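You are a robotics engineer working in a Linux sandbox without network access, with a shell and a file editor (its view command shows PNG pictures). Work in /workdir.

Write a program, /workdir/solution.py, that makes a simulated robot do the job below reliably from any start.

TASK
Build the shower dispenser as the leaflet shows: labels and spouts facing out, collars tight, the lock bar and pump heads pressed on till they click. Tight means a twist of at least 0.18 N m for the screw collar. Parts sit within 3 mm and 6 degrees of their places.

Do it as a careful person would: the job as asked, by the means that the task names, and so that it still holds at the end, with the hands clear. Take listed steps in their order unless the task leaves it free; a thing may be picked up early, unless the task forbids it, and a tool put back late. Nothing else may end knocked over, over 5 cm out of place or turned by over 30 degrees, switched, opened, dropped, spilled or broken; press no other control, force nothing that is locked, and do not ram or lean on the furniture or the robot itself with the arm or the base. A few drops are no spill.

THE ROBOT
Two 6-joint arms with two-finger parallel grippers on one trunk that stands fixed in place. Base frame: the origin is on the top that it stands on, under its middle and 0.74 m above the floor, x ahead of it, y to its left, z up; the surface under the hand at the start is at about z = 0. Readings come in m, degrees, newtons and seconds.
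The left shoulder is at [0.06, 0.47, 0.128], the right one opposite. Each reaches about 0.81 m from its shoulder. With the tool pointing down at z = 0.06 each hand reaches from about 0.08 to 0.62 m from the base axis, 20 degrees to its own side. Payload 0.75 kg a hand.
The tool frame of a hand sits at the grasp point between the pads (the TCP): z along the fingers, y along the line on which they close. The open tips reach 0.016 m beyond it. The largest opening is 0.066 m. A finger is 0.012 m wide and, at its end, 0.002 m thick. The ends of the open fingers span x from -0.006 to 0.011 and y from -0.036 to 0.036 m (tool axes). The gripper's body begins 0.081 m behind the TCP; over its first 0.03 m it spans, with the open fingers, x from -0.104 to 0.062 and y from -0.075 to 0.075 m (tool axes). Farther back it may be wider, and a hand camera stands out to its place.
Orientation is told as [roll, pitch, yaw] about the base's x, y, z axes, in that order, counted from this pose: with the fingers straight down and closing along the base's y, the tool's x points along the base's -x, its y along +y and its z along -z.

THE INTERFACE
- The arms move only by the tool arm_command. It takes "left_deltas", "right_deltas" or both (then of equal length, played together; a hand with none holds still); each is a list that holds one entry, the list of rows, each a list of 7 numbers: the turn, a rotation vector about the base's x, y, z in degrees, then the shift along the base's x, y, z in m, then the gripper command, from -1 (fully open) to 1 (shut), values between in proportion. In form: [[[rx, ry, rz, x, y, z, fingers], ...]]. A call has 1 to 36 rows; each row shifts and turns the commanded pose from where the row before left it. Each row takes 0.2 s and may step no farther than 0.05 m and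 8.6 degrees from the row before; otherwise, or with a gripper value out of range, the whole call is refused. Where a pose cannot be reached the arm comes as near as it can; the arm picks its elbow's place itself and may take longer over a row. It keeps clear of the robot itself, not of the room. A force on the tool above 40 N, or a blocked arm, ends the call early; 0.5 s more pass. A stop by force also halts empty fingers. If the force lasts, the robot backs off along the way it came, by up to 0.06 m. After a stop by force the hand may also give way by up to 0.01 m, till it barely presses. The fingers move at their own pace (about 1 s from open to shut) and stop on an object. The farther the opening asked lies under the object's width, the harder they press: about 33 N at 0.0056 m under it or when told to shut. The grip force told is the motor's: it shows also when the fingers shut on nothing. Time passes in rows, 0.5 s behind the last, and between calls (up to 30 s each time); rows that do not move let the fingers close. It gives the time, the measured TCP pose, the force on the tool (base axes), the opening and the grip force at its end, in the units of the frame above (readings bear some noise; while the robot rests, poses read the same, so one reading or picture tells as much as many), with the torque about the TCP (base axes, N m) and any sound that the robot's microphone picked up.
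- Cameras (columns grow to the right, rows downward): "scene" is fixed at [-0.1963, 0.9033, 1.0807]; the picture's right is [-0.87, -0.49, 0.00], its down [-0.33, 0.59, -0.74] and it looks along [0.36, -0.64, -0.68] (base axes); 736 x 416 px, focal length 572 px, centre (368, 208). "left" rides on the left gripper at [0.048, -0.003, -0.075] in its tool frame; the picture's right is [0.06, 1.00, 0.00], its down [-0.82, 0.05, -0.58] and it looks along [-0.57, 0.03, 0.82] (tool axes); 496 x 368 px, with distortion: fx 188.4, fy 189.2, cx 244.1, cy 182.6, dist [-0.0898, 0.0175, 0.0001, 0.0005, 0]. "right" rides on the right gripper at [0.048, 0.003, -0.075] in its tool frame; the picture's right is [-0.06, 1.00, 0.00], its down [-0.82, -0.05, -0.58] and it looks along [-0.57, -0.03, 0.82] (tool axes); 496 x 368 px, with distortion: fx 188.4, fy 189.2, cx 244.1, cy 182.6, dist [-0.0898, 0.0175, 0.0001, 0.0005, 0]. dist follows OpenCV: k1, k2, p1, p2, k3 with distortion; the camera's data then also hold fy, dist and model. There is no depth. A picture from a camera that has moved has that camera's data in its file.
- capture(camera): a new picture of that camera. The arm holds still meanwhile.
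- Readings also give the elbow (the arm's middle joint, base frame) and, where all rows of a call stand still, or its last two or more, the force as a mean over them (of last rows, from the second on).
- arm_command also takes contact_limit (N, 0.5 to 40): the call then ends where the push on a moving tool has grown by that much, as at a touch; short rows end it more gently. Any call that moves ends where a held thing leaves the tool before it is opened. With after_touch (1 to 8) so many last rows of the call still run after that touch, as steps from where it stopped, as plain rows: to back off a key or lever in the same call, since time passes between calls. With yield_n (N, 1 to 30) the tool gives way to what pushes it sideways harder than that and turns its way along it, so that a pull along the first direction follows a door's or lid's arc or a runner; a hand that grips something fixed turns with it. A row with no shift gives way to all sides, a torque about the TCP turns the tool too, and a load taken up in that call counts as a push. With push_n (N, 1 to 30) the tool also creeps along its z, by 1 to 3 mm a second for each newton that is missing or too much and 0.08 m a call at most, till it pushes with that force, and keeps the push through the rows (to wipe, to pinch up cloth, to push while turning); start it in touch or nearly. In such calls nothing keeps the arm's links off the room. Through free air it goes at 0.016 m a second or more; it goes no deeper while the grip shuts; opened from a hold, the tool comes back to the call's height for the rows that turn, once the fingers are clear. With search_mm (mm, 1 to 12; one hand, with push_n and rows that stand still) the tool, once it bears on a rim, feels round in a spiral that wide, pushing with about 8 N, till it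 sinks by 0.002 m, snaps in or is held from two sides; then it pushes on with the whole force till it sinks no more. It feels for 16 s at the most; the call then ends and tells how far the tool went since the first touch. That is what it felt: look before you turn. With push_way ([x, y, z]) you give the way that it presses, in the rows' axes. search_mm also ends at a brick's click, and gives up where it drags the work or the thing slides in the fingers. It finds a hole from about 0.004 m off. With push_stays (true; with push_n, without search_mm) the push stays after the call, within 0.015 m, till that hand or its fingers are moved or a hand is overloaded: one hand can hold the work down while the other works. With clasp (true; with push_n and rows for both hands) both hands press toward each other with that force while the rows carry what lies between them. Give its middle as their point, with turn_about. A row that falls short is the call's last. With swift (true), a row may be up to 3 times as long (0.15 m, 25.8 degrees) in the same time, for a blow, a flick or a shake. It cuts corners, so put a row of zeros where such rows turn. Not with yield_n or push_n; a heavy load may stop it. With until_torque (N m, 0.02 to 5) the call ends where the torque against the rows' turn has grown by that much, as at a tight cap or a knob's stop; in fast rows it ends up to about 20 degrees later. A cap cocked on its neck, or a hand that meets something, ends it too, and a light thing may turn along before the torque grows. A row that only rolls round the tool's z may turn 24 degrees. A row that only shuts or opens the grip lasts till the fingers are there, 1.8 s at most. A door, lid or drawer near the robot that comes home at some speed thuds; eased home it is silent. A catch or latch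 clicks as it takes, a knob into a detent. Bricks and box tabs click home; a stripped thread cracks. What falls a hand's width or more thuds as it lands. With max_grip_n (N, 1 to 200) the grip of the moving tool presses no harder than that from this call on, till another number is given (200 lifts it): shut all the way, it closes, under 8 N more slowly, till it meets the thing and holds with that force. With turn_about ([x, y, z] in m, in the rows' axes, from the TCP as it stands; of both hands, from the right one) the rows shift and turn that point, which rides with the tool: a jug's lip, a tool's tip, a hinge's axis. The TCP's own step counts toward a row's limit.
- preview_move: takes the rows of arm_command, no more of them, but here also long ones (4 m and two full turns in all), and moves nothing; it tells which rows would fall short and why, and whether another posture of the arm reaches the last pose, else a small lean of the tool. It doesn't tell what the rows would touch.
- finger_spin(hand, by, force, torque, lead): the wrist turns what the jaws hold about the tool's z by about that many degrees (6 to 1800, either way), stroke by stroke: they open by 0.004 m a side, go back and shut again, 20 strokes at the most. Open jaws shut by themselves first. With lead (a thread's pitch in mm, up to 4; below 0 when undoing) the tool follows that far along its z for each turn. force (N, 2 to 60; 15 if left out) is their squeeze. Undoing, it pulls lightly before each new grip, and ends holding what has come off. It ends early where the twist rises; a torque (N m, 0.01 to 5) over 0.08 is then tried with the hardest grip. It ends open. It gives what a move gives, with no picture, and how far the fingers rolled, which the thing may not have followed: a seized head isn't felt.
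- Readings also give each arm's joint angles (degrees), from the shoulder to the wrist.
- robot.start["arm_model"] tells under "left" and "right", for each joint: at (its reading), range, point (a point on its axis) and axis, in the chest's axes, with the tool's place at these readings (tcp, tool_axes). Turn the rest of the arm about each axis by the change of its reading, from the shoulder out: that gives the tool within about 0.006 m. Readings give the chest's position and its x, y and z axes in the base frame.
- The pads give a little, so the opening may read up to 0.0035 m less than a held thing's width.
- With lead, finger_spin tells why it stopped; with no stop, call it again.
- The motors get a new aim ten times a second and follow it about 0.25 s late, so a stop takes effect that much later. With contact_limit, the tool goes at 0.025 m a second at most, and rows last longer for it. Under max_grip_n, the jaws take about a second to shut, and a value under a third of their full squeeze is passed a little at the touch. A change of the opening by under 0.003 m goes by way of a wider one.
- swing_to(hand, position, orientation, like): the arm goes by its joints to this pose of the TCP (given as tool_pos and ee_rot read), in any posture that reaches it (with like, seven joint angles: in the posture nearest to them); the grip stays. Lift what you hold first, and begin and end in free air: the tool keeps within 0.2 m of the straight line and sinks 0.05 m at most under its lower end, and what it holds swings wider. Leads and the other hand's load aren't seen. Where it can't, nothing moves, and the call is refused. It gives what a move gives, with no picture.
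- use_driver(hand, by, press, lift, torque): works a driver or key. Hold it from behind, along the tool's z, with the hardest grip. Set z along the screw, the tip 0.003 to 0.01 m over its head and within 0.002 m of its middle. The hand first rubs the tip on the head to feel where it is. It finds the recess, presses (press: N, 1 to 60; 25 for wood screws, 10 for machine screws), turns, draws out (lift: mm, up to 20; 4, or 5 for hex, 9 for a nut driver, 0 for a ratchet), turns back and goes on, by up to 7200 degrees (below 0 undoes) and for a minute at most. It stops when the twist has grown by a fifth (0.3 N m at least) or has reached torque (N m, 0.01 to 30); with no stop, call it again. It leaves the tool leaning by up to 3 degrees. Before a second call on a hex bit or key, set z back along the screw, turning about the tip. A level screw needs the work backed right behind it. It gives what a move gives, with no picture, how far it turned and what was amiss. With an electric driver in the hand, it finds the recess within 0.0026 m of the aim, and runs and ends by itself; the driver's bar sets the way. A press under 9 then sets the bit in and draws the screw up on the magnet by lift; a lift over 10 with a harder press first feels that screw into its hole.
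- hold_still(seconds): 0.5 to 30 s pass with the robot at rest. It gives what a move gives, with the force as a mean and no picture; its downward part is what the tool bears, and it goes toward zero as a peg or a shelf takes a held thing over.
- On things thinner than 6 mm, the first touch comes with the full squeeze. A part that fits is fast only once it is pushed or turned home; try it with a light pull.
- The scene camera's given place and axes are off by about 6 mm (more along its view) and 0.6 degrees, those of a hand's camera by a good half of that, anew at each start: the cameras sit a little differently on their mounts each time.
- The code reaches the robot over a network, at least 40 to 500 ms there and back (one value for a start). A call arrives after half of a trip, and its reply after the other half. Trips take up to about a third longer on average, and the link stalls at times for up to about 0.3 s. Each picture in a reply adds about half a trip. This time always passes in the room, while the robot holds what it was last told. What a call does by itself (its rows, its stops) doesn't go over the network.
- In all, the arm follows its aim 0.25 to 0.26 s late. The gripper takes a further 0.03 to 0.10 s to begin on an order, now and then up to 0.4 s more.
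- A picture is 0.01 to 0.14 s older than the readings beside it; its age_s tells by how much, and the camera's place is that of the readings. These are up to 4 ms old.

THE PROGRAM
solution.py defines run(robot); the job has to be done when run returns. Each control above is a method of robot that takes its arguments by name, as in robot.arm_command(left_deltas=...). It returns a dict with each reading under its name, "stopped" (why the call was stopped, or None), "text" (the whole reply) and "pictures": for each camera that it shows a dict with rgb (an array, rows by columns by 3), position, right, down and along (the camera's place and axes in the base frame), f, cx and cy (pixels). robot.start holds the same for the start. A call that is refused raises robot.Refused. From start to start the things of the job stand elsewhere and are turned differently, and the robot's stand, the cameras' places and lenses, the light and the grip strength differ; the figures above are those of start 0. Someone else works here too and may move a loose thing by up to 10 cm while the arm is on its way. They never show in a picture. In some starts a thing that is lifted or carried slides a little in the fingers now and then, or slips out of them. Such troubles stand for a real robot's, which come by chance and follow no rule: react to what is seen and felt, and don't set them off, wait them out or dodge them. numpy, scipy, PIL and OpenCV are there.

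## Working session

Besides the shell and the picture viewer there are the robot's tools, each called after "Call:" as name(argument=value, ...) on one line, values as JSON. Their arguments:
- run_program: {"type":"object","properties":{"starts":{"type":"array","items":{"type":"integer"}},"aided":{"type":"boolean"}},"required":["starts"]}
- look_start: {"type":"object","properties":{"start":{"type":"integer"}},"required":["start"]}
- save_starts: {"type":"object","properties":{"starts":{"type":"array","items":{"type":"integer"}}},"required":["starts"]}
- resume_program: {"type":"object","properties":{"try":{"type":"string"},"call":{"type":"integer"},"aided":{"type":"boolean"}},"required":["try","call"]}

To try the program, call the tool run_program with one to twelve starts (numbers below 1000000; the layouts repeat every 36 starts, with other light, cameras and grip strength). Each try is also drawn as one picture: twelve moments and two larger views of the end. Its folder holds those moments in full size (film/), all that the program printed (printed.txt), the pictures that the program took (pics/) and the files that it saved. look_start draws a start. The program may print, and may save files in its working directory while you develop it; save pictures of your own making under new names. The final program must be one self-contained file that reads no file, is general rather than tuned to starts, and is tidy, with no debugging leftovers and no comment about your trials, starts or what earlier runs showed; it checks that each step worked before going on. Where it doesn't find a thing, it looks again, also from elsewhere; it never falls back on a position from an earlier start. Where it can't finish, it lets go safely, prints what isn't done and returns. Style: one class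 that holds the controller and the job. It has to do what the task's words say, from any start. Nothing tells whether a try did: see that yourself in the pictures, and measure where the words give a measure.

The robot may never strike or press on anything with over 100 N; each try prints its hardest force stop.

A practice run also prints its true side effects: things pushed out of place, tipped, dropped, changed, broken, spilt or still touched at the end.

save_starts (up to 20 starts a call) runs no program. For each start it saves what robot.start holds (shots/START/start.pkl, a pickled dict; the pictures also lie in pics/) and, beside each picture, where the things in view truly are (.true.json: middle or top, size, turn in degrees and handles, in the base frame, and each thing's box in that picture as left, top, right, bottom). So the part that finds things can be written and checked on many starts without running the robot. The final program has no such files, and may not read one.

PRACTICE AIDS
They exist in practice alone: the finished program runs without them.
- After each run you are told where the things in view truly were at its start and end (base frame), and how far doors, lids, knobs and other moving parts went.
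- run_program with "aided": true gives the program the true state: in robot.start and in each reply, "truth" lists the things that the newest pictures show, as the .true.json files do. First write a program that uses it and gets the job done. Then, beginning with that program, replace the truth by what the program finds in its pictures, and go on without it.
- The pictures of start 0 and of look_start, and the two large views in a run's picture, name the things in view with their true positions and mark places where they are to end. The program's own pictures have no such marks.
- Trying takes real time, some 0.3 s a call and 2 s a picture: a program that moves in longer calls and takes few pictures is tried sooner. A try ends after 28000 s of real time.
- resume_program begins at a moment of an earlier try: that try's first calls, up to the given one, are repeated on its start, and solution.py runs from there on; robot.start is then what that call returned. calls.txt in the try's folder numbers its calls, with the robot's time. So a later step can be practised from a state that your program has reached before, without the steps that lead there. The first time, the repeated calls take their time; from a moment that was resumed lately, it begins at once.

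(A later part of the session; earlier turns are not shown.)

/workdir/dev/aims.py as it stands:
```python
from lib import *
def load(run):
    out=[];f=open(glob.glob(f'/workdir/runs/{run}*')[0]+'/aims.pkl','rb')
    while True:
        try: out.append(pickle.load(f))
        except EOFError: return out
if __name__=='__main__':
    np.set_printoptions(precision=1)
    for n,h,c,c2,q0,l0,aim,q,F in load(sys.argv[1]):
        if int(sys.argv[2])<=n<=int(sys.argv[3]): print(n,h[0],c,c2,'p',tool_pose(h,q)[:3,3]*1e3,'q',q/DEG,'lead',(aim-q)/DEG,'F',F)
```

```bash
cd /workdir; awk '$1>=839 && $1<=862' runs/025_start8/log.txt | cut -c1-110; python3 dev/aims.py 025_start8 844 855 | cut -c1-45,86-; grep -h "pop" runs/02[235]*/log.txt | wc -l;  awk '$1>=876 && $1<=959' runs/025_start8/log.txt | cut -c1-110 | head -22
```

```text
839 held head m0.90/40 [ 0.2  0.1 -1.7] [0.2 0.4 0.8] T [0.239, -0.047, 0.219] y-91 t1 z0.208 
847 lower (0.5 18.8) (1.6 8.2) [1.6 3.4 9. ]
851   # arm_command {'heard': 'pop'}
855   # arm_command {'heard': 'snap'}
855 lower (2.4 12.1) (0.7 3.6) [-2.2 -1.9  8.8]
855 feel head True 8 (1.6 7.2) [3.  1.6 2.6]
859 sight/confirm head m0.89/56 [ 0.1 -0.1 -1. ] [ 0.5 -0.6 -0. ] T [0.238, -0.05, 0.186] y-89 t0 z0.176 175.5
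859 MOVE head right 0.1 (0 2) (0 2)  t 1728
844 r correct lower p [248.1 -55.6 208.8] q [7] lead [-0.2 -2.2  0.   0.7 -0.4 -0.4] F [3.2 7.7 2.7]
845 r correct lower p [248.3 -54.6 207.4] q [7] lead [-0.2 -1.9  0.3  0.6 -0.5 -0.3] F [2.  5.  4.9]
846 r correct lower p [248.5 -54.  204.6] q [7] lead [-0.3 -1.5  0.2  0.6 -0.  -0.1] F [2.8 6.1 7.6]
847 r correct lower p [248.6 -53.8 203.6] q [4] lead [-0.3 -0.9  0.5  0.7 -0.1 -0.2] F [1.6 3.4 9. ]
848 r follow glide p [248.7 -53.9 203.9] q [ ] lead [-0.2 -1.2 -1.1  0.2  0.2 -0.2] F [-2.  -7.  -6.6]
849 r correct settle p [248.5 -53.3 205.9] q .3] lead [-0.3 -1.4 -0.9  0.3 -0.1 -0.6] F [-2.6 -6.1 -6.5]
850 r correct settle p [249.  -52.6 209.7] q .5] lead [-0.5 -1.5 -0.3  0.4 -0.8 -0.7] F [-4.5 -8.4 -2.7]
851 r correct settle p [250.  -50.7 210.2] q .9] lead [-0.6 -1.2  0.3  0.6 -0.5 -0.4] F [0.5 0.9 3.2]
852 r correct settle p [250.8 -51.1 207.5] q . ] lead [-0.4 -1.   0.4  0.4 -0.3  0. ] F [0.8 1.7 6.3]
853 r correct lower p [250.4 -52.9 204. ] q [7] lead [-0.4 -0.9  0.2  0.5 -0.1 -0.1] F [0.1 0.  5.9]
854 r correct lower p [250.4 -52.5 203.5] q [7] lead [-0.4 -0.4  0.5  0.5 -0.2 -0.1] F [-1.4 -1.1  9.9]
855 r correct lower p [250.3 -52.5 199. ] q [7] lead [-0.4 -0.4  0.4  0.6 -0.2  0. ] F [-2.2 -1.9  8.8]
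1
876 held head m0.88/42 [0.  0.2 0.5] [-0.  -0.1  0.6] T [0.271, -0.114, 0.23] y-91 t0 z0.22 
876 sight/approach pump m0.73/42 [-0.1 -0.   0.1] [-1.3 -0.8 -0.1] T [0.25, -0.118, 0.106] y-48 t0 z0.024 148.
878 held head m0.93/41 [-0.3  1.6 -3.1] [-0.7  0.1  0.4] T [0.236, -0.113, 0.226] y-91 t1 z0.215 
883 lower (0.3 20.7) (1.9 15.0) [ 0.  -0.2 14.2]
891 lower (1.1 18.2) (0.8 14.7) [ 0.2 -0.2  8.8]
897 lower (0.4 18.3) (1.5 14.6) [ 1.6  3.  11.2]
905 lower (1.0 18.9) (1.1 14.8) [ 2.7  5.6 10. ]
913 lower (1.3 18.9) (1.0 14.4) [ 1.1  1.7 10.5]
919 lower (0.3 19.2) (1.3 14.5) [ 1.8  2.5 13.3]
926 lower (1.8 19.1) (0.8 14.4) [4.3 5.2 6.5]
933 lower (0.7 19.1) (0.8 14.4) [ 0.  -0.7  5.6]
940 lower (0.4 18.6) (0.5 14.3) [ 1.4  3.9 10.5]
947 lower (0.4 17.5) (0.7 14.1) [ 1.7  4.  13.3]
959   # arm_command {'heard': 'snap'}
959 lower (1.2 17.4) (1.4 1.0) [ 0.9  0.2 12.6]
959 feel head True 76 (1.9 14.0) [-0.2 -0.4  0. ]
```

```bash
cd /workdir; ls; wc -l src/*; cat dev/dbg.py
```

```text
dev
pics
runs
shots
solution.py
src
start0
v
  176 src/a_geo.py
  257 src/b_shape.py
  206 src/c_vis.py
  120 src/d_cal.py
  110 src/e_find.py
  175 src/f_plan.py
  216 src/m_ctl.py
  169 src/n_see.py
  340 src/o_move.py
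 1769 total
import resource,sys,pickle,time,os,traceback
np.set_printoptions(suppress=True,linewidth=200,precision=1)
class Proxy:
    def __init__(s,robot): s.robot=robot;s.start=robot.start;s.Refused=robot.Refused;s.n=0;s.truth=robot.start.get('truth') or [];s.out=lambda *a:None
    def __getattr__(s,name):
        def call(**k):
            try: r=getattr(s.robot,name)(**k)
            except s.Refused as e: s.out('  # REFUSED',name,str(e)[:200]);raise
            s.n+=1;s.last=r
            if name=='capture' and r.get('truth'): s.truth=r['truth']
            if name!='capture':
                odd={a:(b.split('; the commanded')[0] if isinstance(b,str) else b) for a,b in r.items() if b and not a.startswith(('stopped in','left','right','chest','clock','text','truth','pictures','stops so far'))}
                if odd: s.out('  #',name,odd)
            return r
        return call
def fmt(x):
    if isinstance(x,(float,np.floating)): return '%.1f'%(x*1e3) if abs(x)<.2 else '%.1f'%x
    if isinstance(x,tuple): return '('+' '.join(map(fmt,x))+')'
    return str(x)
TN={'orange':'orange','white':'white','green':'green','pump':'dip tube','collar':'collar','head':'head','bar':'lock bar'}
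class Dev(DispenserBuilder):
    depth=0;nf=0
    def __init__(s,robot):
        s.file=open('log.txt','w');p=Proxy(robot);p.out=s.log;s.last_view=None;super().__init__(p)
    def log(s,tag,*a):
        s.file.write(f'{s.robot.n} {tag} '+' '.join(map(fmt,a))+'\n');s.file.flush()
    def truth(s,t,pose=None):
        p=(t.pose if pose is None else pose)[:3,3];c=[x for x in s.robot.truth if TN.get(t.kind,'?') in x['name']]
        if not c: return ''
        x=min(c,key=lambda x:np.linalg.norm(np.array(x['centre'])[:2]-p[:2]));return 'T %s y%.0f t%.0f z%s'%(x['centre'],x['yaw'],x['tilt'],x['foot_top_z'][0])
    def logfit(s,tag,t,before,f):
        d=step_between(before,f.pose);s.log(tag,t.kind,'m%.2f/%d'%(f.match,f.seen),d[:3]/DEG,d[3:]*1e3,s.truth(t,f.pose),f.pose[2,3]+1e-9 if f.pose[2,3]<.2 else '')
    def sight(s,t,view,*a):
        s.depth+=1;f=super().sight(t,view,*a);s.depth-=1
        if not s.depth: s.logfit('sight/'+sys._getframe(1).f_code.co_name,t,t.pose,f);s.last_view.fits.append(Record(kind=t.kind,pose=f.pose));s.keep()
        return f
    def sight_held(s,arm,view):
        before=view.tool@arm.hold;f=super().sight_held(arm,view);s.logfit('held',arm.held,before,f);view.fits.append(Record(kind=arm.held.kind,pose=f.pose));s.keep();return f
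    def aim(s,arm,aims,**k):
        q,l=arm.joints.copy(),arm.lead.copy();r=super().aim(arm,aims,**k)
        with open('aims.pkl','ab') as f: pickle.dump((s.robot.n,arm.hand,sys._getframe(1).f_code.co_name,sys._getframe(2).f_code.co_name,q,l,aims[-1],arm.joints.copy(),arm.force.copy()),f)
        return r
    def picture(s,arm):
        v=s.last_view=super().picture(arm);v.fits=[];v.n=s.robot.n;v.table=arm.table;v.hold=getattr(arm,'hold',None);v.truth=s.robot.truth
        v.things=[Record(kind=t.kind,pose=t.pose.copy(),held=t is arm.held,seat=getattr(t.seat,'kind',None)) for t in s.things]
        if s.things: s.keep()
        return v
    def keep(s):
        v=s.last_view;d=Record(**{k:x for k,x in vars(v).items() if k not in('colours','image','mask')});d.png=cv2.imencode('.png',v.image.astype(np.uint8))[1];pickle.dump(d,open('v%04d.view'%v.n,'wb'))
    def lower(s,arm,pose,point=PINCH,*a):
        m=s.miss(arm,pose,point);r=super().lower(arm,pose,point,*a);s.log('lower',m,s.miss(arm,pose,point),arm.force);return r
    def press(s,arm,F):
        p=s.tool(arm);super().press(arm,F);s.log('press',F,step_between(p,s.tool(arm))[3:]*1e3,arm.force)
    def roll(s,arm,angle,*a,**k):
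        p,q=s.tool(arm),arm.joints[5];r=super().roll(arm,angle,*a,**k);s.log('roll',round(angle/DEG),round((arm.joints[5]-q)/DEG),step_between(p,s.tool(arm))[3:]*1e3,arm.force,'tq %.2f'%s.reading[arm.hand+'_torque'][2],'lead %.1f'%(arm.lead[5]/DEG));return r
    def feel_in(s,arm,target,points,play):
        n=s.robot.n;m=s.miss(arm,target,points);r=super().feel_in(arm,target,points,play);s.log('feel',arm.held.kind,r,s.robot.n-n,m,(np.reshape(carry(s.tool(arm),points)-carry(target,points),(-1,3)).mean(0)@turn(2,yaw_of(s.tool(arm))))*1e3);return r
    def shut_fingers(s,arm,*a):
        super().shut_fingers(arm,*a);s.log('shut',arm.opening,str(s.reading[arm.hand+'_grip_force']))
    def plan_move(s,t,goal,seat):
        m=super().plan_move(t,goal,seat);n=PARTS[t.kind].sides;s.log('MOVE',t.kind,m.arm.hand,'%.1f'%m.cost,divmod(int(m.take),n),divmod(int(m.leave),n),'' if m.goal is goal else 'RELAY %s'%(m.goal[:3,3]*1e3),'t',round(s.reading['clock']));return m
    def add(s,t,seat=None):
        super().add(t,seat);s.log('add',t.kind,t.pose[:3,3]*1e3,round(yaw_of(t.pose)/DEG),round(lean_of(t.pose)/DEG),'m%.2f/%d'%(getattr(t,'match',1),getattr(t,'seen',0)),s.truth(t))
    def look_at(s,*a,**k):
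        s.log('look_at',sys._getframe(1).f_code.co_name);return super().look_at(*a,**k)
    def insist(s,step,*a):
        def traced():
            try: step()
            except Setback as e:
                s.log('SETBACK',e,s.reading['clock']);s.nf+='not found' in str(e)
                if s.nf>=2 or s.reading['clock']>2400: s.save('end');raise RuntimeError('dev abort')
                raise
        return super().insist(traced,*a)
    def survey(s):
        super().survey();s.save('survey')
    def save(s,name):
        d={k:v for k,v in vars(s).items() if k not in('robot','file','reading','last_view')}
        keep=[(v,v.image,v.colours) for v in s.views+[a.lens for a in s.arms.values()]]
        for v,im,_ in keep: v.image=im.astype(np.uint8);v.colours=None
        pickle.dump((s.robot.n,d),open(name+'.state','wb'))
        for v,im,c in keep: v.image=im;v.colours=c
        s.log('saved',name,'t',round(s.reading['clock']),'cpu',round(time.process_time()),'MB',resource.getrusage(0).ru_maxrss//1024)
def run(robot):
    B=Dev(robot);B.build();B.save('end');B.robot.capture(camera='scene')
    for t in B.robot.truth: B.log('END',t['name'],t['centre'],str(t['yaw']),str(t['tilt']),t['foot_top_z'])
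```

```bash
cd /workdir; cat src/o_move.py
```

```text
    # -- choosing moves

    def place_of(self, kind, bay):
        """Where a part of a bay belongs and what it sits on there, or None while that is missing."""
        if kind in BAYS or kind == "bar":
            return self.cradle.pose @ frame(POST_TOP * UP if kind == "bar" else (0, BAYS[kind], CRADLE_FLOOR)), self.cradle
        seat = self.built.get((bay if kind == "pump" else "pump", bay))
        height = {"pump": BOTTLE_TOP, "collar": THREAD_START, "head": HEAD_SEAT}[kind]
        return seat and (upright(carry(seat.pose, height * UP), yaw_of(self.cradle.pose)), seat)

    def free_seats(self, kind):
        """The empty places, other than the table, where a thing of a kind can sit."""
        places = [self.place_of(kind, bay) for bay in (BAYS if INVENTORY[kind] > 1 else [kind])] if kind in PARTS else []
        if kind == "pump":
            places += [(rack.pose @ frame((0, k * RACK_PITCH, RACK_TOP)), rack) for rack in self.every("rack") for k in (-1, 0, 1)]
        taken = [thing.pose for thing in self.every(kind) if all(thing is not arm.held for arm in self.arms.values())]
        return [place for place in places if place and all(apart(place[0], pose) > 0.02 for pose in taken)]

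    def spots(self, thing):
        """Places where a thing can wait: poses, each with the thing that it would sit on."""
        if thing.kind == "pump":
            return self.free_seats("pump")
        poses = upright(self.random.uniform((0.08, -0.4, 0), (0.48, 0.4, 0), (1500, 3)), self.random.uniform(-np.pi, np.pi, 1500))
        balls = PARTS[thing.kind].balls
        points = carry(poses, balls[:, :3]).reshape(-1, 3)
        room = np.min([distance_to(gather([other]), points) for other in self.obstacles(thing)[1:]], 0).reshape(len(poses), -1)
        poses = poses[(room - balls[:, 3]).min(1) > 0.025]
        poses = poses[np.argsort(np.abs(poses[:, 1, 3]) * self.random.uniform(0, 1, len(poses)) ** 2)]
        return [(pose, None) for pose in poses[:60]]

    def grasp_costs(self, thing, pose, seat, among=slice(None)):
        """For each arm, how awkward each grasp is with the thing at a pose."""
        handling, pose = PARTS[thing.kind], raised(pose, max(-pose[2, 3], 0))
        things = self.obstacles(thing) + [Record(shape=thing.shape, pose=pose)]
        costs = {hand: np.full(len(handling.grasps), np.inf) for hand in self.arms}
        for hand, arm in self.arms.items():
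            costs[hand][among] = column_costs(arm, pose @ handling.grasps[among], handling.opening,
                                              handling.rise if seat else HOVER, things)
            costs[hand] += 5 * handling.blind + self.restless * self.random.uniform(0, 1, len(handling.grasps))
        return costs

    def best_move(self, thing, taking, leaving):
        options = [Record(arm=arm, cost=cost, take=take, leave=leave) for hand, arm in self.arms.items()
                   for cost, take, leave in [pair_grasps(PARTS[thing.kind], taking[hand], leaving[hand])]]
        return min(options, key=lambda option: option.cost)

    def plan_move(self, thing, goal, seat):
        """The next move that brings a thing toward its goal: straight there, or to a place between."""
        taking, leaving = self.grasp_costs(thing, thing.pose, thing.seat), self.grasp_costs(thing, goal, seat)
        best = self.best_move(thing, taking, leaving)
        best.goal, best.seat = goal, seat
        useful = np.isfinite([*taking.values(), *leaving.values()]).any(0) | PARTS[thing.kind].spins
        for spot, under in self.spots(thing) if best.cost > RELAY_COST + 1 else []:
            there = self.grasp_costs(thing, spot, under, useful)
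            first = self.best_move(thing, taking, there)
            first.cost += RELAY_COST + self.best_move(thing, there, leaving).cost
            if first.cost < best.cost:
                best, first.goal, first.seat = first, spot, under
        if not np.isfinite(best.cost):
            raise Setback(f"no grasp brings the {thing.kind} to its place")
        return best

    # -- handling

    def reach_for(self, arm, thing, grasp, hover, point=PINCH):
        """Comes down to a grasp with the fingers open, and makes sure twice that the thing is there."""
        self.travel(arm, motor_joints(arm, raised(thing.pose @ grasp, hover)))
        for height in (0.02, 0.011):
            fit = self.sight(thing, self.look(arm))
            if fit.match < GOOD_MATCH:
                self.lose(thing, f"the {thing.kind} is not where it was")
            thing.pose = upright(fit.pose[:3, 3], yaw_of(thing.pose)) if thing.kind == "collar" else fit.pose
            target = thing.pose @ grasp
            self.glide(arm, raised(target, height))
        left = self.lower(arm, target, point, 0.005)
        if left > 0.004:
            raise Setback(f"the fingers were held up over the {thing.kind}")
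        if left > 0.0008:
            self.rise(arm, 0.001)
            target = raised(target, left + 0.001)
        self.settle(arm, target, point, 0.001, 3)

    def pick(self, arm, thing, grasp):
        """Takes a thing from above and lifts it clear."""
        handling = PARTS[thing.kind]
        arm.asked = handling.opening
        self.reach_for(arm, thing, grasp, HOVER)
        self.shut_fingers(arm)
        if not -0.007 < arm.opening - handling.width < 0.003:
            self.lose(thing, f"the fingers missed the {thing.kind}")
        arm.held, arm.hold = thing, inverse(self.tool(arm)) @ thing.pose
        arm.hold[1, 3] -= (arm.hold @ grasp)[1, 3]
        arm.taken, seated, thing.seat = arm.hold, thing.seat, None
        self.rise(arm, handling.rise if seated else 0.03)
        self.check_hold(arm)

    def vantage(self, arm, above, point):
        """Joint angles near a pose above a seat from which the held thing hides little of the seat."""
        local = carry(inverse(above), point)
        way = unit(above[:3, 0] * (1, 1, 0))
        shift = np.clip((local[0] - 0.036) / (above[:3, 0] @ way), -0.04, 0.03)
        joints = motor_joints(arm, shifted(above, np.outer(shift * np.linspace(0, 1, 9), way)))
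        fine = (joint_margin(joints) > 5 * DEG) & (clearance(arm, joints, self.balls(arm), self.obstacles(arm.held)) > 0.003)
        return joints[np.cumprod(fine[1:]).sum()]

    def approach(self, arm, goal, seat, strict):
        """Carries the held thing over its goal and looks at both. Gives the goal as it was seen."""
        rise = PARTS[arm.held.kind].rise if seat else HOVER
        self.travel(arm, self.vantage(arm, raised(goal @ inverse(arm.hold), rise + 0.004), goal[:3, 3]))
        view, sound = self.check_hold(arm)
        if strict and not sound:
            raise Setback(f"the {arm.held.kind} sits badly in the fingers")
        if seat is not None:
            fit = self.sight(seat, view)
            if fit.match > 0.45 and fit.seen > 12:
                goal = shifted(goal, (fit.pose @ inverse(seat.pose) @ goal - goal)[:3, 3])
        self.glide(arm, raised(goal @ inverse(arm.hold), rise))
        return goal

    def insert(self, arm, goal, strict):
        """Steers the held thing down through its gates and into its seat. Tells whether it got there."""
        handling, self.sounds, passed = PARTS[arm.held.kind], [], None
        for top, bottom, corners, within in handling.gates:
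            if not self.check_hold(arm)[1] and strict:
                return False
            target, points = goal @ inverse(arm.hold), carry(arm.hold, corners)
            if passed is not None and self.miss(arm, target, carry(arm.hold, passed))[0] > 0.009:
                return False
            if self.miss(arm, target, points)[1] > top + 0.01 and self.glide(arm, raised(target, top + 0.004), 0.008):
                return False
            self.settle(arm, raised(target, top), points, within, 5)
            left = self.lower(arm, raised(target, bottom - 0.001), points, 0.005 if bottom else 0.0035)
            if bottom and left > 0.006:
                return False
            passed = corners
        if not self.feel_in(arm, target, points, handling.play):
            return False
        for force in (10, 15, 19) if handling.clicks else ():
            if not self.heard("snap") and self.miss(arm, target, points)[1] > -0.003:
                self.press(arm, force)
        return self.heard("snap") or not handling.clicks

    def feel_in(self, arm, target, points, play):
        """While a rim holds the thing up, lifts it a little and tries beside. Tells whether it sank in."""
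        axes = turn(2, yaw_of(self.tool(arm)))
        centre, hops, least = target, [], np.inf
        for _ in range(24):
            left = self.miss(arm, target, points)[1]
            if left < play or self.heard("snap"):
                return True
            if left < least - 0.0025:
                shift = np.mean(np.reshape(carry(self.tool(arm), points) - carry(target, points), (-1, 3)), 0)
                centre, hops, least = shifted(target, shift * (1, 1, 0)), list(HOPS), left
            if not hops:
                break
            spot = shifted(centre, axes @ hops.pop(0))
            self.rise(arm, 0.003)
            self.settle(arm, raised(spot, least + 0.003), points, 0.0004, 4)
            self.lower(arm, raised(spot, -0.001), points, 0.003)
        return False

    def put(self, arm, goal, seat, strict=True):
        """Sets the held thing on the table or into a seat, lets go and checks that it is there."""
        thing = arm.held
        for _ in range(3):
            seen = self.approach(arm, goal, seat, strict)
            if seat is None:
                self.glide(arm, raised(seen @ inverse(arm.hold), 0.012))
                self.lower(arm, raised(seen @ inverse(arm.hold), -0.003))
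                break
            if self.insert(arm, seen, strict):
                break
            self.anchor(arm)
            self.rise(arm, PARTS[thing.kind].rise - self.miss(arm, seen @ inverse(arm.hold))[1])
        else:
            raise Setback(f"the {thing.kind} does not go into its place")
        arm.held, thing.pose, thing.seat = None, goal, seat
        self.open_fingers(arm, PARTS[thing.kind].opening)
        self.rise(arm, 0.05 if seat else HOVER)
        self.confirm(thing, fast=seat is not None and PARTS[thing.kind].clicks)

    def put_aside(self, arm):
        """Sets down what an arm holds, at the handiest place where it can wait."""
        thing, handling, options = arm.held, PARTS[arm.held.kind], []
        for spot, seat in self.spots(thing):
            goals = spot @ upright((0, 0, 0), np.arange(0, 360, 15 if seat else 360) * DEG)
            costs = column_costs(arm, raised(goals @ inverse(arm.hold), 0 if seat else 0.012), handling.opening,
                                 handling.rise if seat else HOVER, self.obstacles(thing))
            options.append((costs.min() + 5 * apart(spot, self.tool(arm)), goals[costs.argmin()], seat))
        cost, goal, seat = min(options, key=lambda option: option[0], default=(np.inf, None, None))
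        if not np.isfinite(cost):
            raise Setback(f"there is no place to set the {thing.kind} down")
        self.put(arm, goal, seat, strict=False)

    def recover(self):
        """Brings both hands, empty, into free air."""
        for arm in self.arms.values():
            if arm.held is not None:
                self.anchor(arm)
                self.put_aside(arm)
            elif np.abs(arm.joints - PARKED[arm.hand]).max() > 10 * DEG:
                self.open_fingers(arm, min(max(arm.asked, arm.opening + 0.012, 0.03), OPEN))
                self.rise(arm, np.clip(0.22 - self.tool(arm)[2, 3], 0.005, 0.05))

    # -- the job

    def sits_right(self, thing, goal):
        error = step_between(goal, thing.pose)
        askew = 0 if thing.kind not in BAYS else abs(error[2]) if thing.faced else np.pi
        return thing.seat is not None and apart(thing.pose, goal) < 0.008 and error[5] < 0.0035 and max(askew, lean_of(thing.pose)) < 5 * DEG

    def install(self, kind, bay):
        """Brings a part to its place in a bay, by way of a place between where it must. Gives the part."""
        for _ in range(6):
            if (kind, bay) in self.built:
                return self.built[kind, bay]
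            if kind in self.last_seen or not self.loose(kind):
                self.seek(kind)
            goal, seat = self.place_of(kind, bay)
            thing = max(self.loose(kind), key=lambda one: one.pose[1, 3] + 2 * (apart(one.pose, goal) < 0.02))
            if kind in BAYS and not thing.faced:
                self.face(thing)
            if not self.sits_right(thing, goal):
                move, grasps = self.plan_move(thing, goal, seat), PARTS[kind].grasps
                self.pick(move.arm, thing, grasps[move.take])
                self.put(move.arm, move.goal @ grasps[move.leave] @ inverse(grasps[move.take]), move.seat)
            if self.sits_right(thing, goal):
                self.built[kind, bay] = thing
        raise Setback(f"the {kind} does not come to sit right")

    def fit_bottle(self, bay):
        """Stands a bottle in its bay and checks that its label faces out."""
        bottle = self.install(bay, bay)
        self.views = self.views[-1:]
        self.face(bottle)
        if abs(wrapped(yaw_of(bottle.pose) - yaw_of(self.cradle.pose))) > 45 * DEG:
            del self.built[bay, bay]
            raise Setback(f"the {bay} bottle's label does not face out")

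    def fit_collar(self, bay):
        """Sets a collar on a neck and screws it down, stroke by stroke, till it is tight."""
        collar = self.install("collar", bay)
        grips = tool_at(COLLAR_GRIP * UP, np.arange(0, 360, 5) * DEG)
        options = [(arm, grip, motor_joints(arm, raised(upright(collar.pose[:3, 3]) @ grip, 0.025)))
                   for arm in self.arms.values() for grip in grips]
        arm, grip, _ = max(options, key=lambda option: min(option[2][2], 60 * DEG) - abs(option[2][5] + STROKE_END))
        arm.asked, collar.pose = COLLAR_OPENING, upright(collar.pose[:3, 3])
        self.reach_for(arm, collar, grip, 0.025, FOOT)
        start, lowest = arm.joints[5], self.place_of("collar", bay)[0][2, 3] - THREAD_LENGTH
        for _ in range(9):
            self.grip_collar(arm, collar, 0.001, 15)
            stroke = STROKE_END - start
            sink = np.clip(collar.pose[2, 3] - lowest, 0, THREAD_PITCH * stroke / (2 * np.pi))
            snug = self.roll(arm, stroke, 7.5 * DEG, sink, until_torque=0.08)
            turned = arm.joints[5] - start
            collar.turned, collar.pose = collar.turned + turned, raised(collar.pose, -sink * turned / stroke)
            self.open_fingers(arm, COLLAR_OPENING)
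            if snug and (collar.turned > 600 * DEG or turned < 60 * DEG) and self.tighten(arm, collar):
                self.rise(arm, 0.035)
                collar.seat.shape = SHAPES["capped"]
                self.confirm(collar, fast=True)
                return
            self.roll(arm, start - arm.joints[5], 8 * DEG)
        self.lose(collar, "the collar does not take the thread")

    def grip_collar(self, arm, collar, offset, force):
        """Looks at the collar between the open fingers and grips it, this far from the roll's axis."""
        fit = self.sight(collar, self.look(arm))
        if fit.match > GOOD_MATCH:
            collar.pose = upright(fit.pose[:3, 3])
        grip = tool_at(carry(collar.pose, COLLAR_GRIP * UP), yaw_of(self.tool(arm)) - np.pi)
        self.settle(arm, grip @ frame((-offset, 0, 0)), FOOT)
        self.shut_fingers(arm, force)
        if abs(arm.opening - 2 * COLLAR_RADIUS + 0.001) > 0.004:
            raise Setback("the fingers missed the collar")

    def tighten(self, arm, collar):
        """Turns a collar slowly with the pads' middle and the full grip. Tells whether it twice bore the twist wanted."""
        self.roll(arm, min(80 * DEG - arm.joints[5], -10 * DEG), 8 * DEG)
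        self.grip_collar(arm, collar, 0.0025, 200)
        tight = all("torque" in (self.roll(arm, angle, 1.2 * DEG, until_torque=TIGHT) or "") or arm.twist > TIGHT
                    for angle in (42 * DEG, 24 * DEG))
        self.open_fingers(arm, COLLAR_OPENING)
        return tight

    def fit_head(self, bay):
        """Presses a pump head on and, if its spout points aside, turns it to face out."""
        head, handling = self.install("head", bay), PARTS["head"]
        for _ in range(3):
            if abs(wrapped(yaw_of(head.pose) - yaw_of(self.cradle.pose))) < 3.5 * DEG:
                return
            costs = self.grasp_costs(head, head.pose, head.seat)
            move = self.best_move(head, costs, costs)
            move.arm.asked = handling.opening
            self.reach_for(move.arm, head, handling.grasps[move.take], HOVER)
            self.shut_fingers(move.arm)
            goal = nudged(head.pose, np.r_[UP * wrapped(yaw_of(self.cradle.pose) - yaw_of(head.pose)), FOOT])
            self.glide(move.arm, goal @ inverse(head.pose) @ self.tool(move.arm))
            head.pose = goal
            self.open_fingers(move.arm, handling.opening)
            self.rise(move.arm, 0.05)
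            self.confirm(head, fast=True)

    def insist(self, step, tries=6):
        """Does a step, and again after each setback. Tells whether it was done."""
        for attempt in range(tries):
            self.restless = 0.3 * attempt
            try:
                if attempt:
                    self.recover()
                step()
                return True
            except (Setback, self.robot.Refused) as setback:
                print("Setback:", setback)
        return False

    def build(self):
        steps = [("looking over the table", self.survey)]
        steps += [(f"finding the {kind}", partial(self.locate, kind)) for kind in ("rack", *BAYS)]
        steps += [(f"the {bay} bottle", partial(self.fit_bottle, bay)) for bay in BAYS]
        steps += [(f"the {bay} bottle's pump", partial(self.install, "pump", bay)) for bay in BAYS]
        steps += [(f"the {bay} bottle's collar", partial(self.fit_collar, bay)) for bay in BAYS]
        steps += [("the lock bar", partial(self.install, "bar", "bar"))]
        steps += [(f"the {bay} bottle's pump head", partial(self.fit_head, bay)) for bay in BAYS]
        while steps and self.insist(steps[0][1]):
            steps.pop(0)
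        if steps:
            self.insist(self.recover, 3)
        self.insist(self.park, 3)
        print("Not done: " + ", ".join(name for name, _ in steps) if steps else "The dispenser is built.")

    def park(self):
        for arm in self.arms.values():
            if np.abs(arm.joints - PARKED[arm.hand]).max() > 10 * DEG:
                self.travel_alone(arm, PARKED[arm.hand])


def run(robot):
    DispenserBuilder(robot).build()
```

```bash
cd /workdir; cat src/n_see.py
```

```text
    # -- seeing

    def survey(self):
        """Looks over the table with both hands, calibrates the arms and finds the things."""
        for arm in self.arms.values():
            self.anchor(arm, PARKED[arm.hand])
        for arm in self.arms.values():
            side, views = SIDE[arm.hand], []
            for x, y, z, yaw, lean in SURVEY:
                self.sweep(arm, [joints_for(arm.hand, tool_at((x, y * side, z), yaw * side * DEG, lean * DEG))])
                views.append(self.picture(arm))
            self.sweep(arm, [PARKED[arm.hand]])
            arm.table = np.median([table_colour(view.image) for view in views], 0)
            arm.fingers = sight_fingers(views[:7]) or sight_fingers(views)
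            if arm.fingers is None:
                raise Setback(f"the {arm.hand} camera does not show its fingers")
            arm.mount, arm.lens = inverse(arm.fingers.seen), views[0]
            for view in views:
                view.colours = colour_maps(view.image, arm.table)
                settle_view(view, arm)
            self.views += views
        self.cradle = calibrate_on_cradle(self.arms, self.views)[0]
        if self.cradle is None:
            raise Setback("the cradle was not found")
        self.add(self.cradle)
        for kind in INVENTORY:
            self.collect(kind)

    def add(self, thing, seat=None):
        thing.seat, thing.faced, thing.turned = seat, False, 0.0
        self.things.append(thing)

    def lose(self, thing, why):
        """Forgets where a thing is, and the pictures that show where it was."""
        self.things = [other for other in self.things if other is not thing]
        self.built = {place: other for place, other in self.built.items() if other is not thing}
        self.last_seen[thing.kind], self.views = thing.pose, []
        raise Setback(why)

    def every(self, *kinds):
        return [thing for thing in self.things if thing.kind in kinds]

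    def loose(self, kind):
        return [thing for thing in self.every(kind) if all(thing is not other for other in self.built.values())]

    def collect(self, kind):
        """Adds what the pictures show of the things of a kind that are still missing."""
        for pose, seat in self.free_seats(kind) if len(self.every(kind)) < INVENTORY[kind] else []:
            thing = fit_thing(kind, pose, self.views, self.things, seat)
            if convincing(thing) and thing.match > 0.65 and apart(thing.pose, pose) < 0.005:
                self.add(thing, seat)
        if kind != "pump" and len(self.every(kind)) < INVENTORY[kind]:
            for thing in find(kind, self.views, self.things, INVENTORY[kind] - len(self.every(kind))):
                self.add(thing)

    def seek(self, kind):
        """Looks for a missing thing: round the place where it was last, then all over the table."""
        points = lattice(np.arange(*TABLE[:2], 0.02), np.arange(*TABLE[2:], 0.02), [0.012])
        points = np.vstack([points] + [carry(pose, SHAPES[kind].edges[::3, :3]) for pose, _ in self.free_seats(kind)])
        points = points[distance_to(gather(self.obstacles()), points) > 0.004]
        odds, known = np.full(len(points), 0.004), len(self.every(kind))
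        if kind in self.last_seen:
            odds += np.exp(-np.linalg.norm(points[:, :2] - self.last_seen[kind][:2, 3], axis=1) / 0.05)
        for view in self.views:
            odds *= 1 - 0.8 * coverage(view, points, self.obstacles())
        for _ in range(16):
            self.collect(kind)
            if len(self.every(kind)) > known:
                self.last_seen.pop(kind, None)
                return
            view = self.look_at(self.random.choice(points, 80, p=odds / odds.sum()))
            odds *= 1 - 0.8 * coverage(view, points, self.obstacles())
        raise Setback(f"the {kind} was not found")

    def locate(self, kind):
        if not self.every(kind):
            self.seek(kind)

    def look(self, arm):
        """Takes a picture and keeps it among the recent ones."""
        view = self.picture(arm)
        if arm.held is None:
            self.views = self.views[-34:] + [view]
        return view

    def look_at(self, points, normals=(0, 0, 0), distance=0.2):
        """Pictures some points from the best place that a free hand can reach."""
        normals = np.broadcast_to(normals, points.shape)
        options = [(arm, *choose_look(arm, arm.lens, points, normals, self.obstacles(), hand_balls(OPEN), distance, self.random))
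                   for arm in self.arms.values() if arm.held is None]
        arm, joints, worth = max(options, key=lambda option: option[2])
        if worth == 0:
            raise Setback("no hand can look there")
        arm.asked = OPEN
        self.travel(arm, joints)
        return self.look(arm)

    def face(self, bottle):
        """Finds a bottle's label, by further looks if need be, and turns its frame to suit."""
        for _ in range(4):
            scores = label_scores(bottle, self.views, self.things)
            marks, faces = label_marks(bottle)
            if label_face(scores) is not None:
                bottle.pose, bottle.faced = faces[label_face(scores)], True
                return
            unsure = np.flatnonzero(~(scores < 0.35)) if not (scores < 0.35).all() else range(4)
            self.look_at(np.vstack([np.vstack(marks[k])[::9] for k in unsure]),
                         np.vstack([np.tile(-faces[k, :3, 0], (len(np.vstack(marks[k])[::9]), 1)) for k in unsure]))
        raise Setback(f"the {bottle.kind} bottle's label was not found")

    def sight(self, thing, view, held=None):
        """Where one picture puts a thing, going from the thing that it sits on."""
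        others = [other for other in self.things if other is not thing]
        pose, slack = thing.pose, on_table(0.004, 5 * DEG, 0.3 * DEG, 0.0008)
        if thing.kind in ("cradle", "rack"):
            slack = on_table(0.002, 0.4 * DEG, 0.3 * DEG, 0.0015)
        elif thing.seat is not None:
            under = self.sight(thing.seat, view)
            if under.match > 0.5 and under.seen > 15:
                pose = under.pose @ inverse(thing.seat.pose) @ pose
            slack = (on_table(0.0015, 3 * DEG, 2 * DEG, 0.003) if thing.kind == "collar"
                     else on_table(0.002, 6 * DEG, 0.7 * DEG, 0.0006))
        elif thing.kind == "bar":
            slack = on_table(0.004, 3 * DEG, 2 * DEG, 0.002)
        return fit_pose(Record(shape=thing.shape, pose=pose), [view], slack, others, (9, 6, 4, 3, 2, 1.5, 1.5))

    def confirm(self, thing, fast=False):
        """Updates a thing's pose from the hand over it, or from elsewhere. Unless it is fast, it is lost if unseen."""
        fit = self.sight(thing, self.look(min(self.arms.values(), key=lambda arm: apart(self.tool(arm), thing.pose))))
        if fit.match < GOOD_MATCH or fit.seen < 12:
            fit = self.sight(thing, self.look_at(carry(thing.pose, thing.shape.edges[:, :3]), distance=0.15))
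        if fit.match >= GOOD_MATCH:
            thing.pose = fit.pose
        elif not fast:
            self.lose(thing, f"the {thing.kind} is not where it was put")

    def sight_held(self, arm, view):
        """Finds how a thing is held from the hand's camera: as before, unless a slide fits clearly better."""
        thing, pinch = arm.held, view.tool @ frame(PINCH)
        lever = np.kron(np.eye(2), pinch[:3, :3])
        lever[3:, :3] = np.cross(pinch[:3, :3].T, (view.tool @ arm.hold)[:3, 3] - pinch[:3, 3]).T

        def fit_from(slide, slack):
            pose = pinch @ nudged(np.eye(4), slide) @ frame(-PINCH) @ arm.hold
            return fit_pose(Record(shape=thing.shape, pose=pose), [view], lever * np.square(slack) @ lever.T,
                            reaches=(7, 5, 3.5, 2.5, 2, 1.5, 1.5))

        best = fit_from(np.zeros(6), FIRM_HOLD)
        for enough, spread, count in ((0.78, SLIDE, 50), (GOOD_MATCH, SLIDE * (1, 3.5, 1, 1.5, 1, 1.5), 200)):
            if best.match < enough:
                slid = max((fit_from(slide, LOOSE_HOLD) for slide in self.random.normal(0, spread, (count, 6))),
                           key=lambda fit: (fit.match - 0.5) * fit.seen - 8 * np.linalg.norm(step_between(best.pose, fit.pose)[:3]))
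                if (slid.match - best.match) * slid.seen > 7:
                    best = slid
        if best.match > 0.5:
            arm.hold = inverse(view.tool) @ best.pose
        thing.pose = view.tool @ arm.hold
        return best

    def check_hold(self, arm):
        """Looks at the held thing. Gives the picture, and whether it shows the thing sitting much as it was taken."""
        view = self.look(arm)
        fit = self.sight_held(arm, view)
        if fit.match <= 0.5:
            self.rise(arm, 0.015)
            view = self.look(arm)
            fit = self.sight_held(arm, view)
        return view, fit.match > 0.5 and lean_of(inverse(arm.taken) @ arm.hold) < 14 * DEG
```

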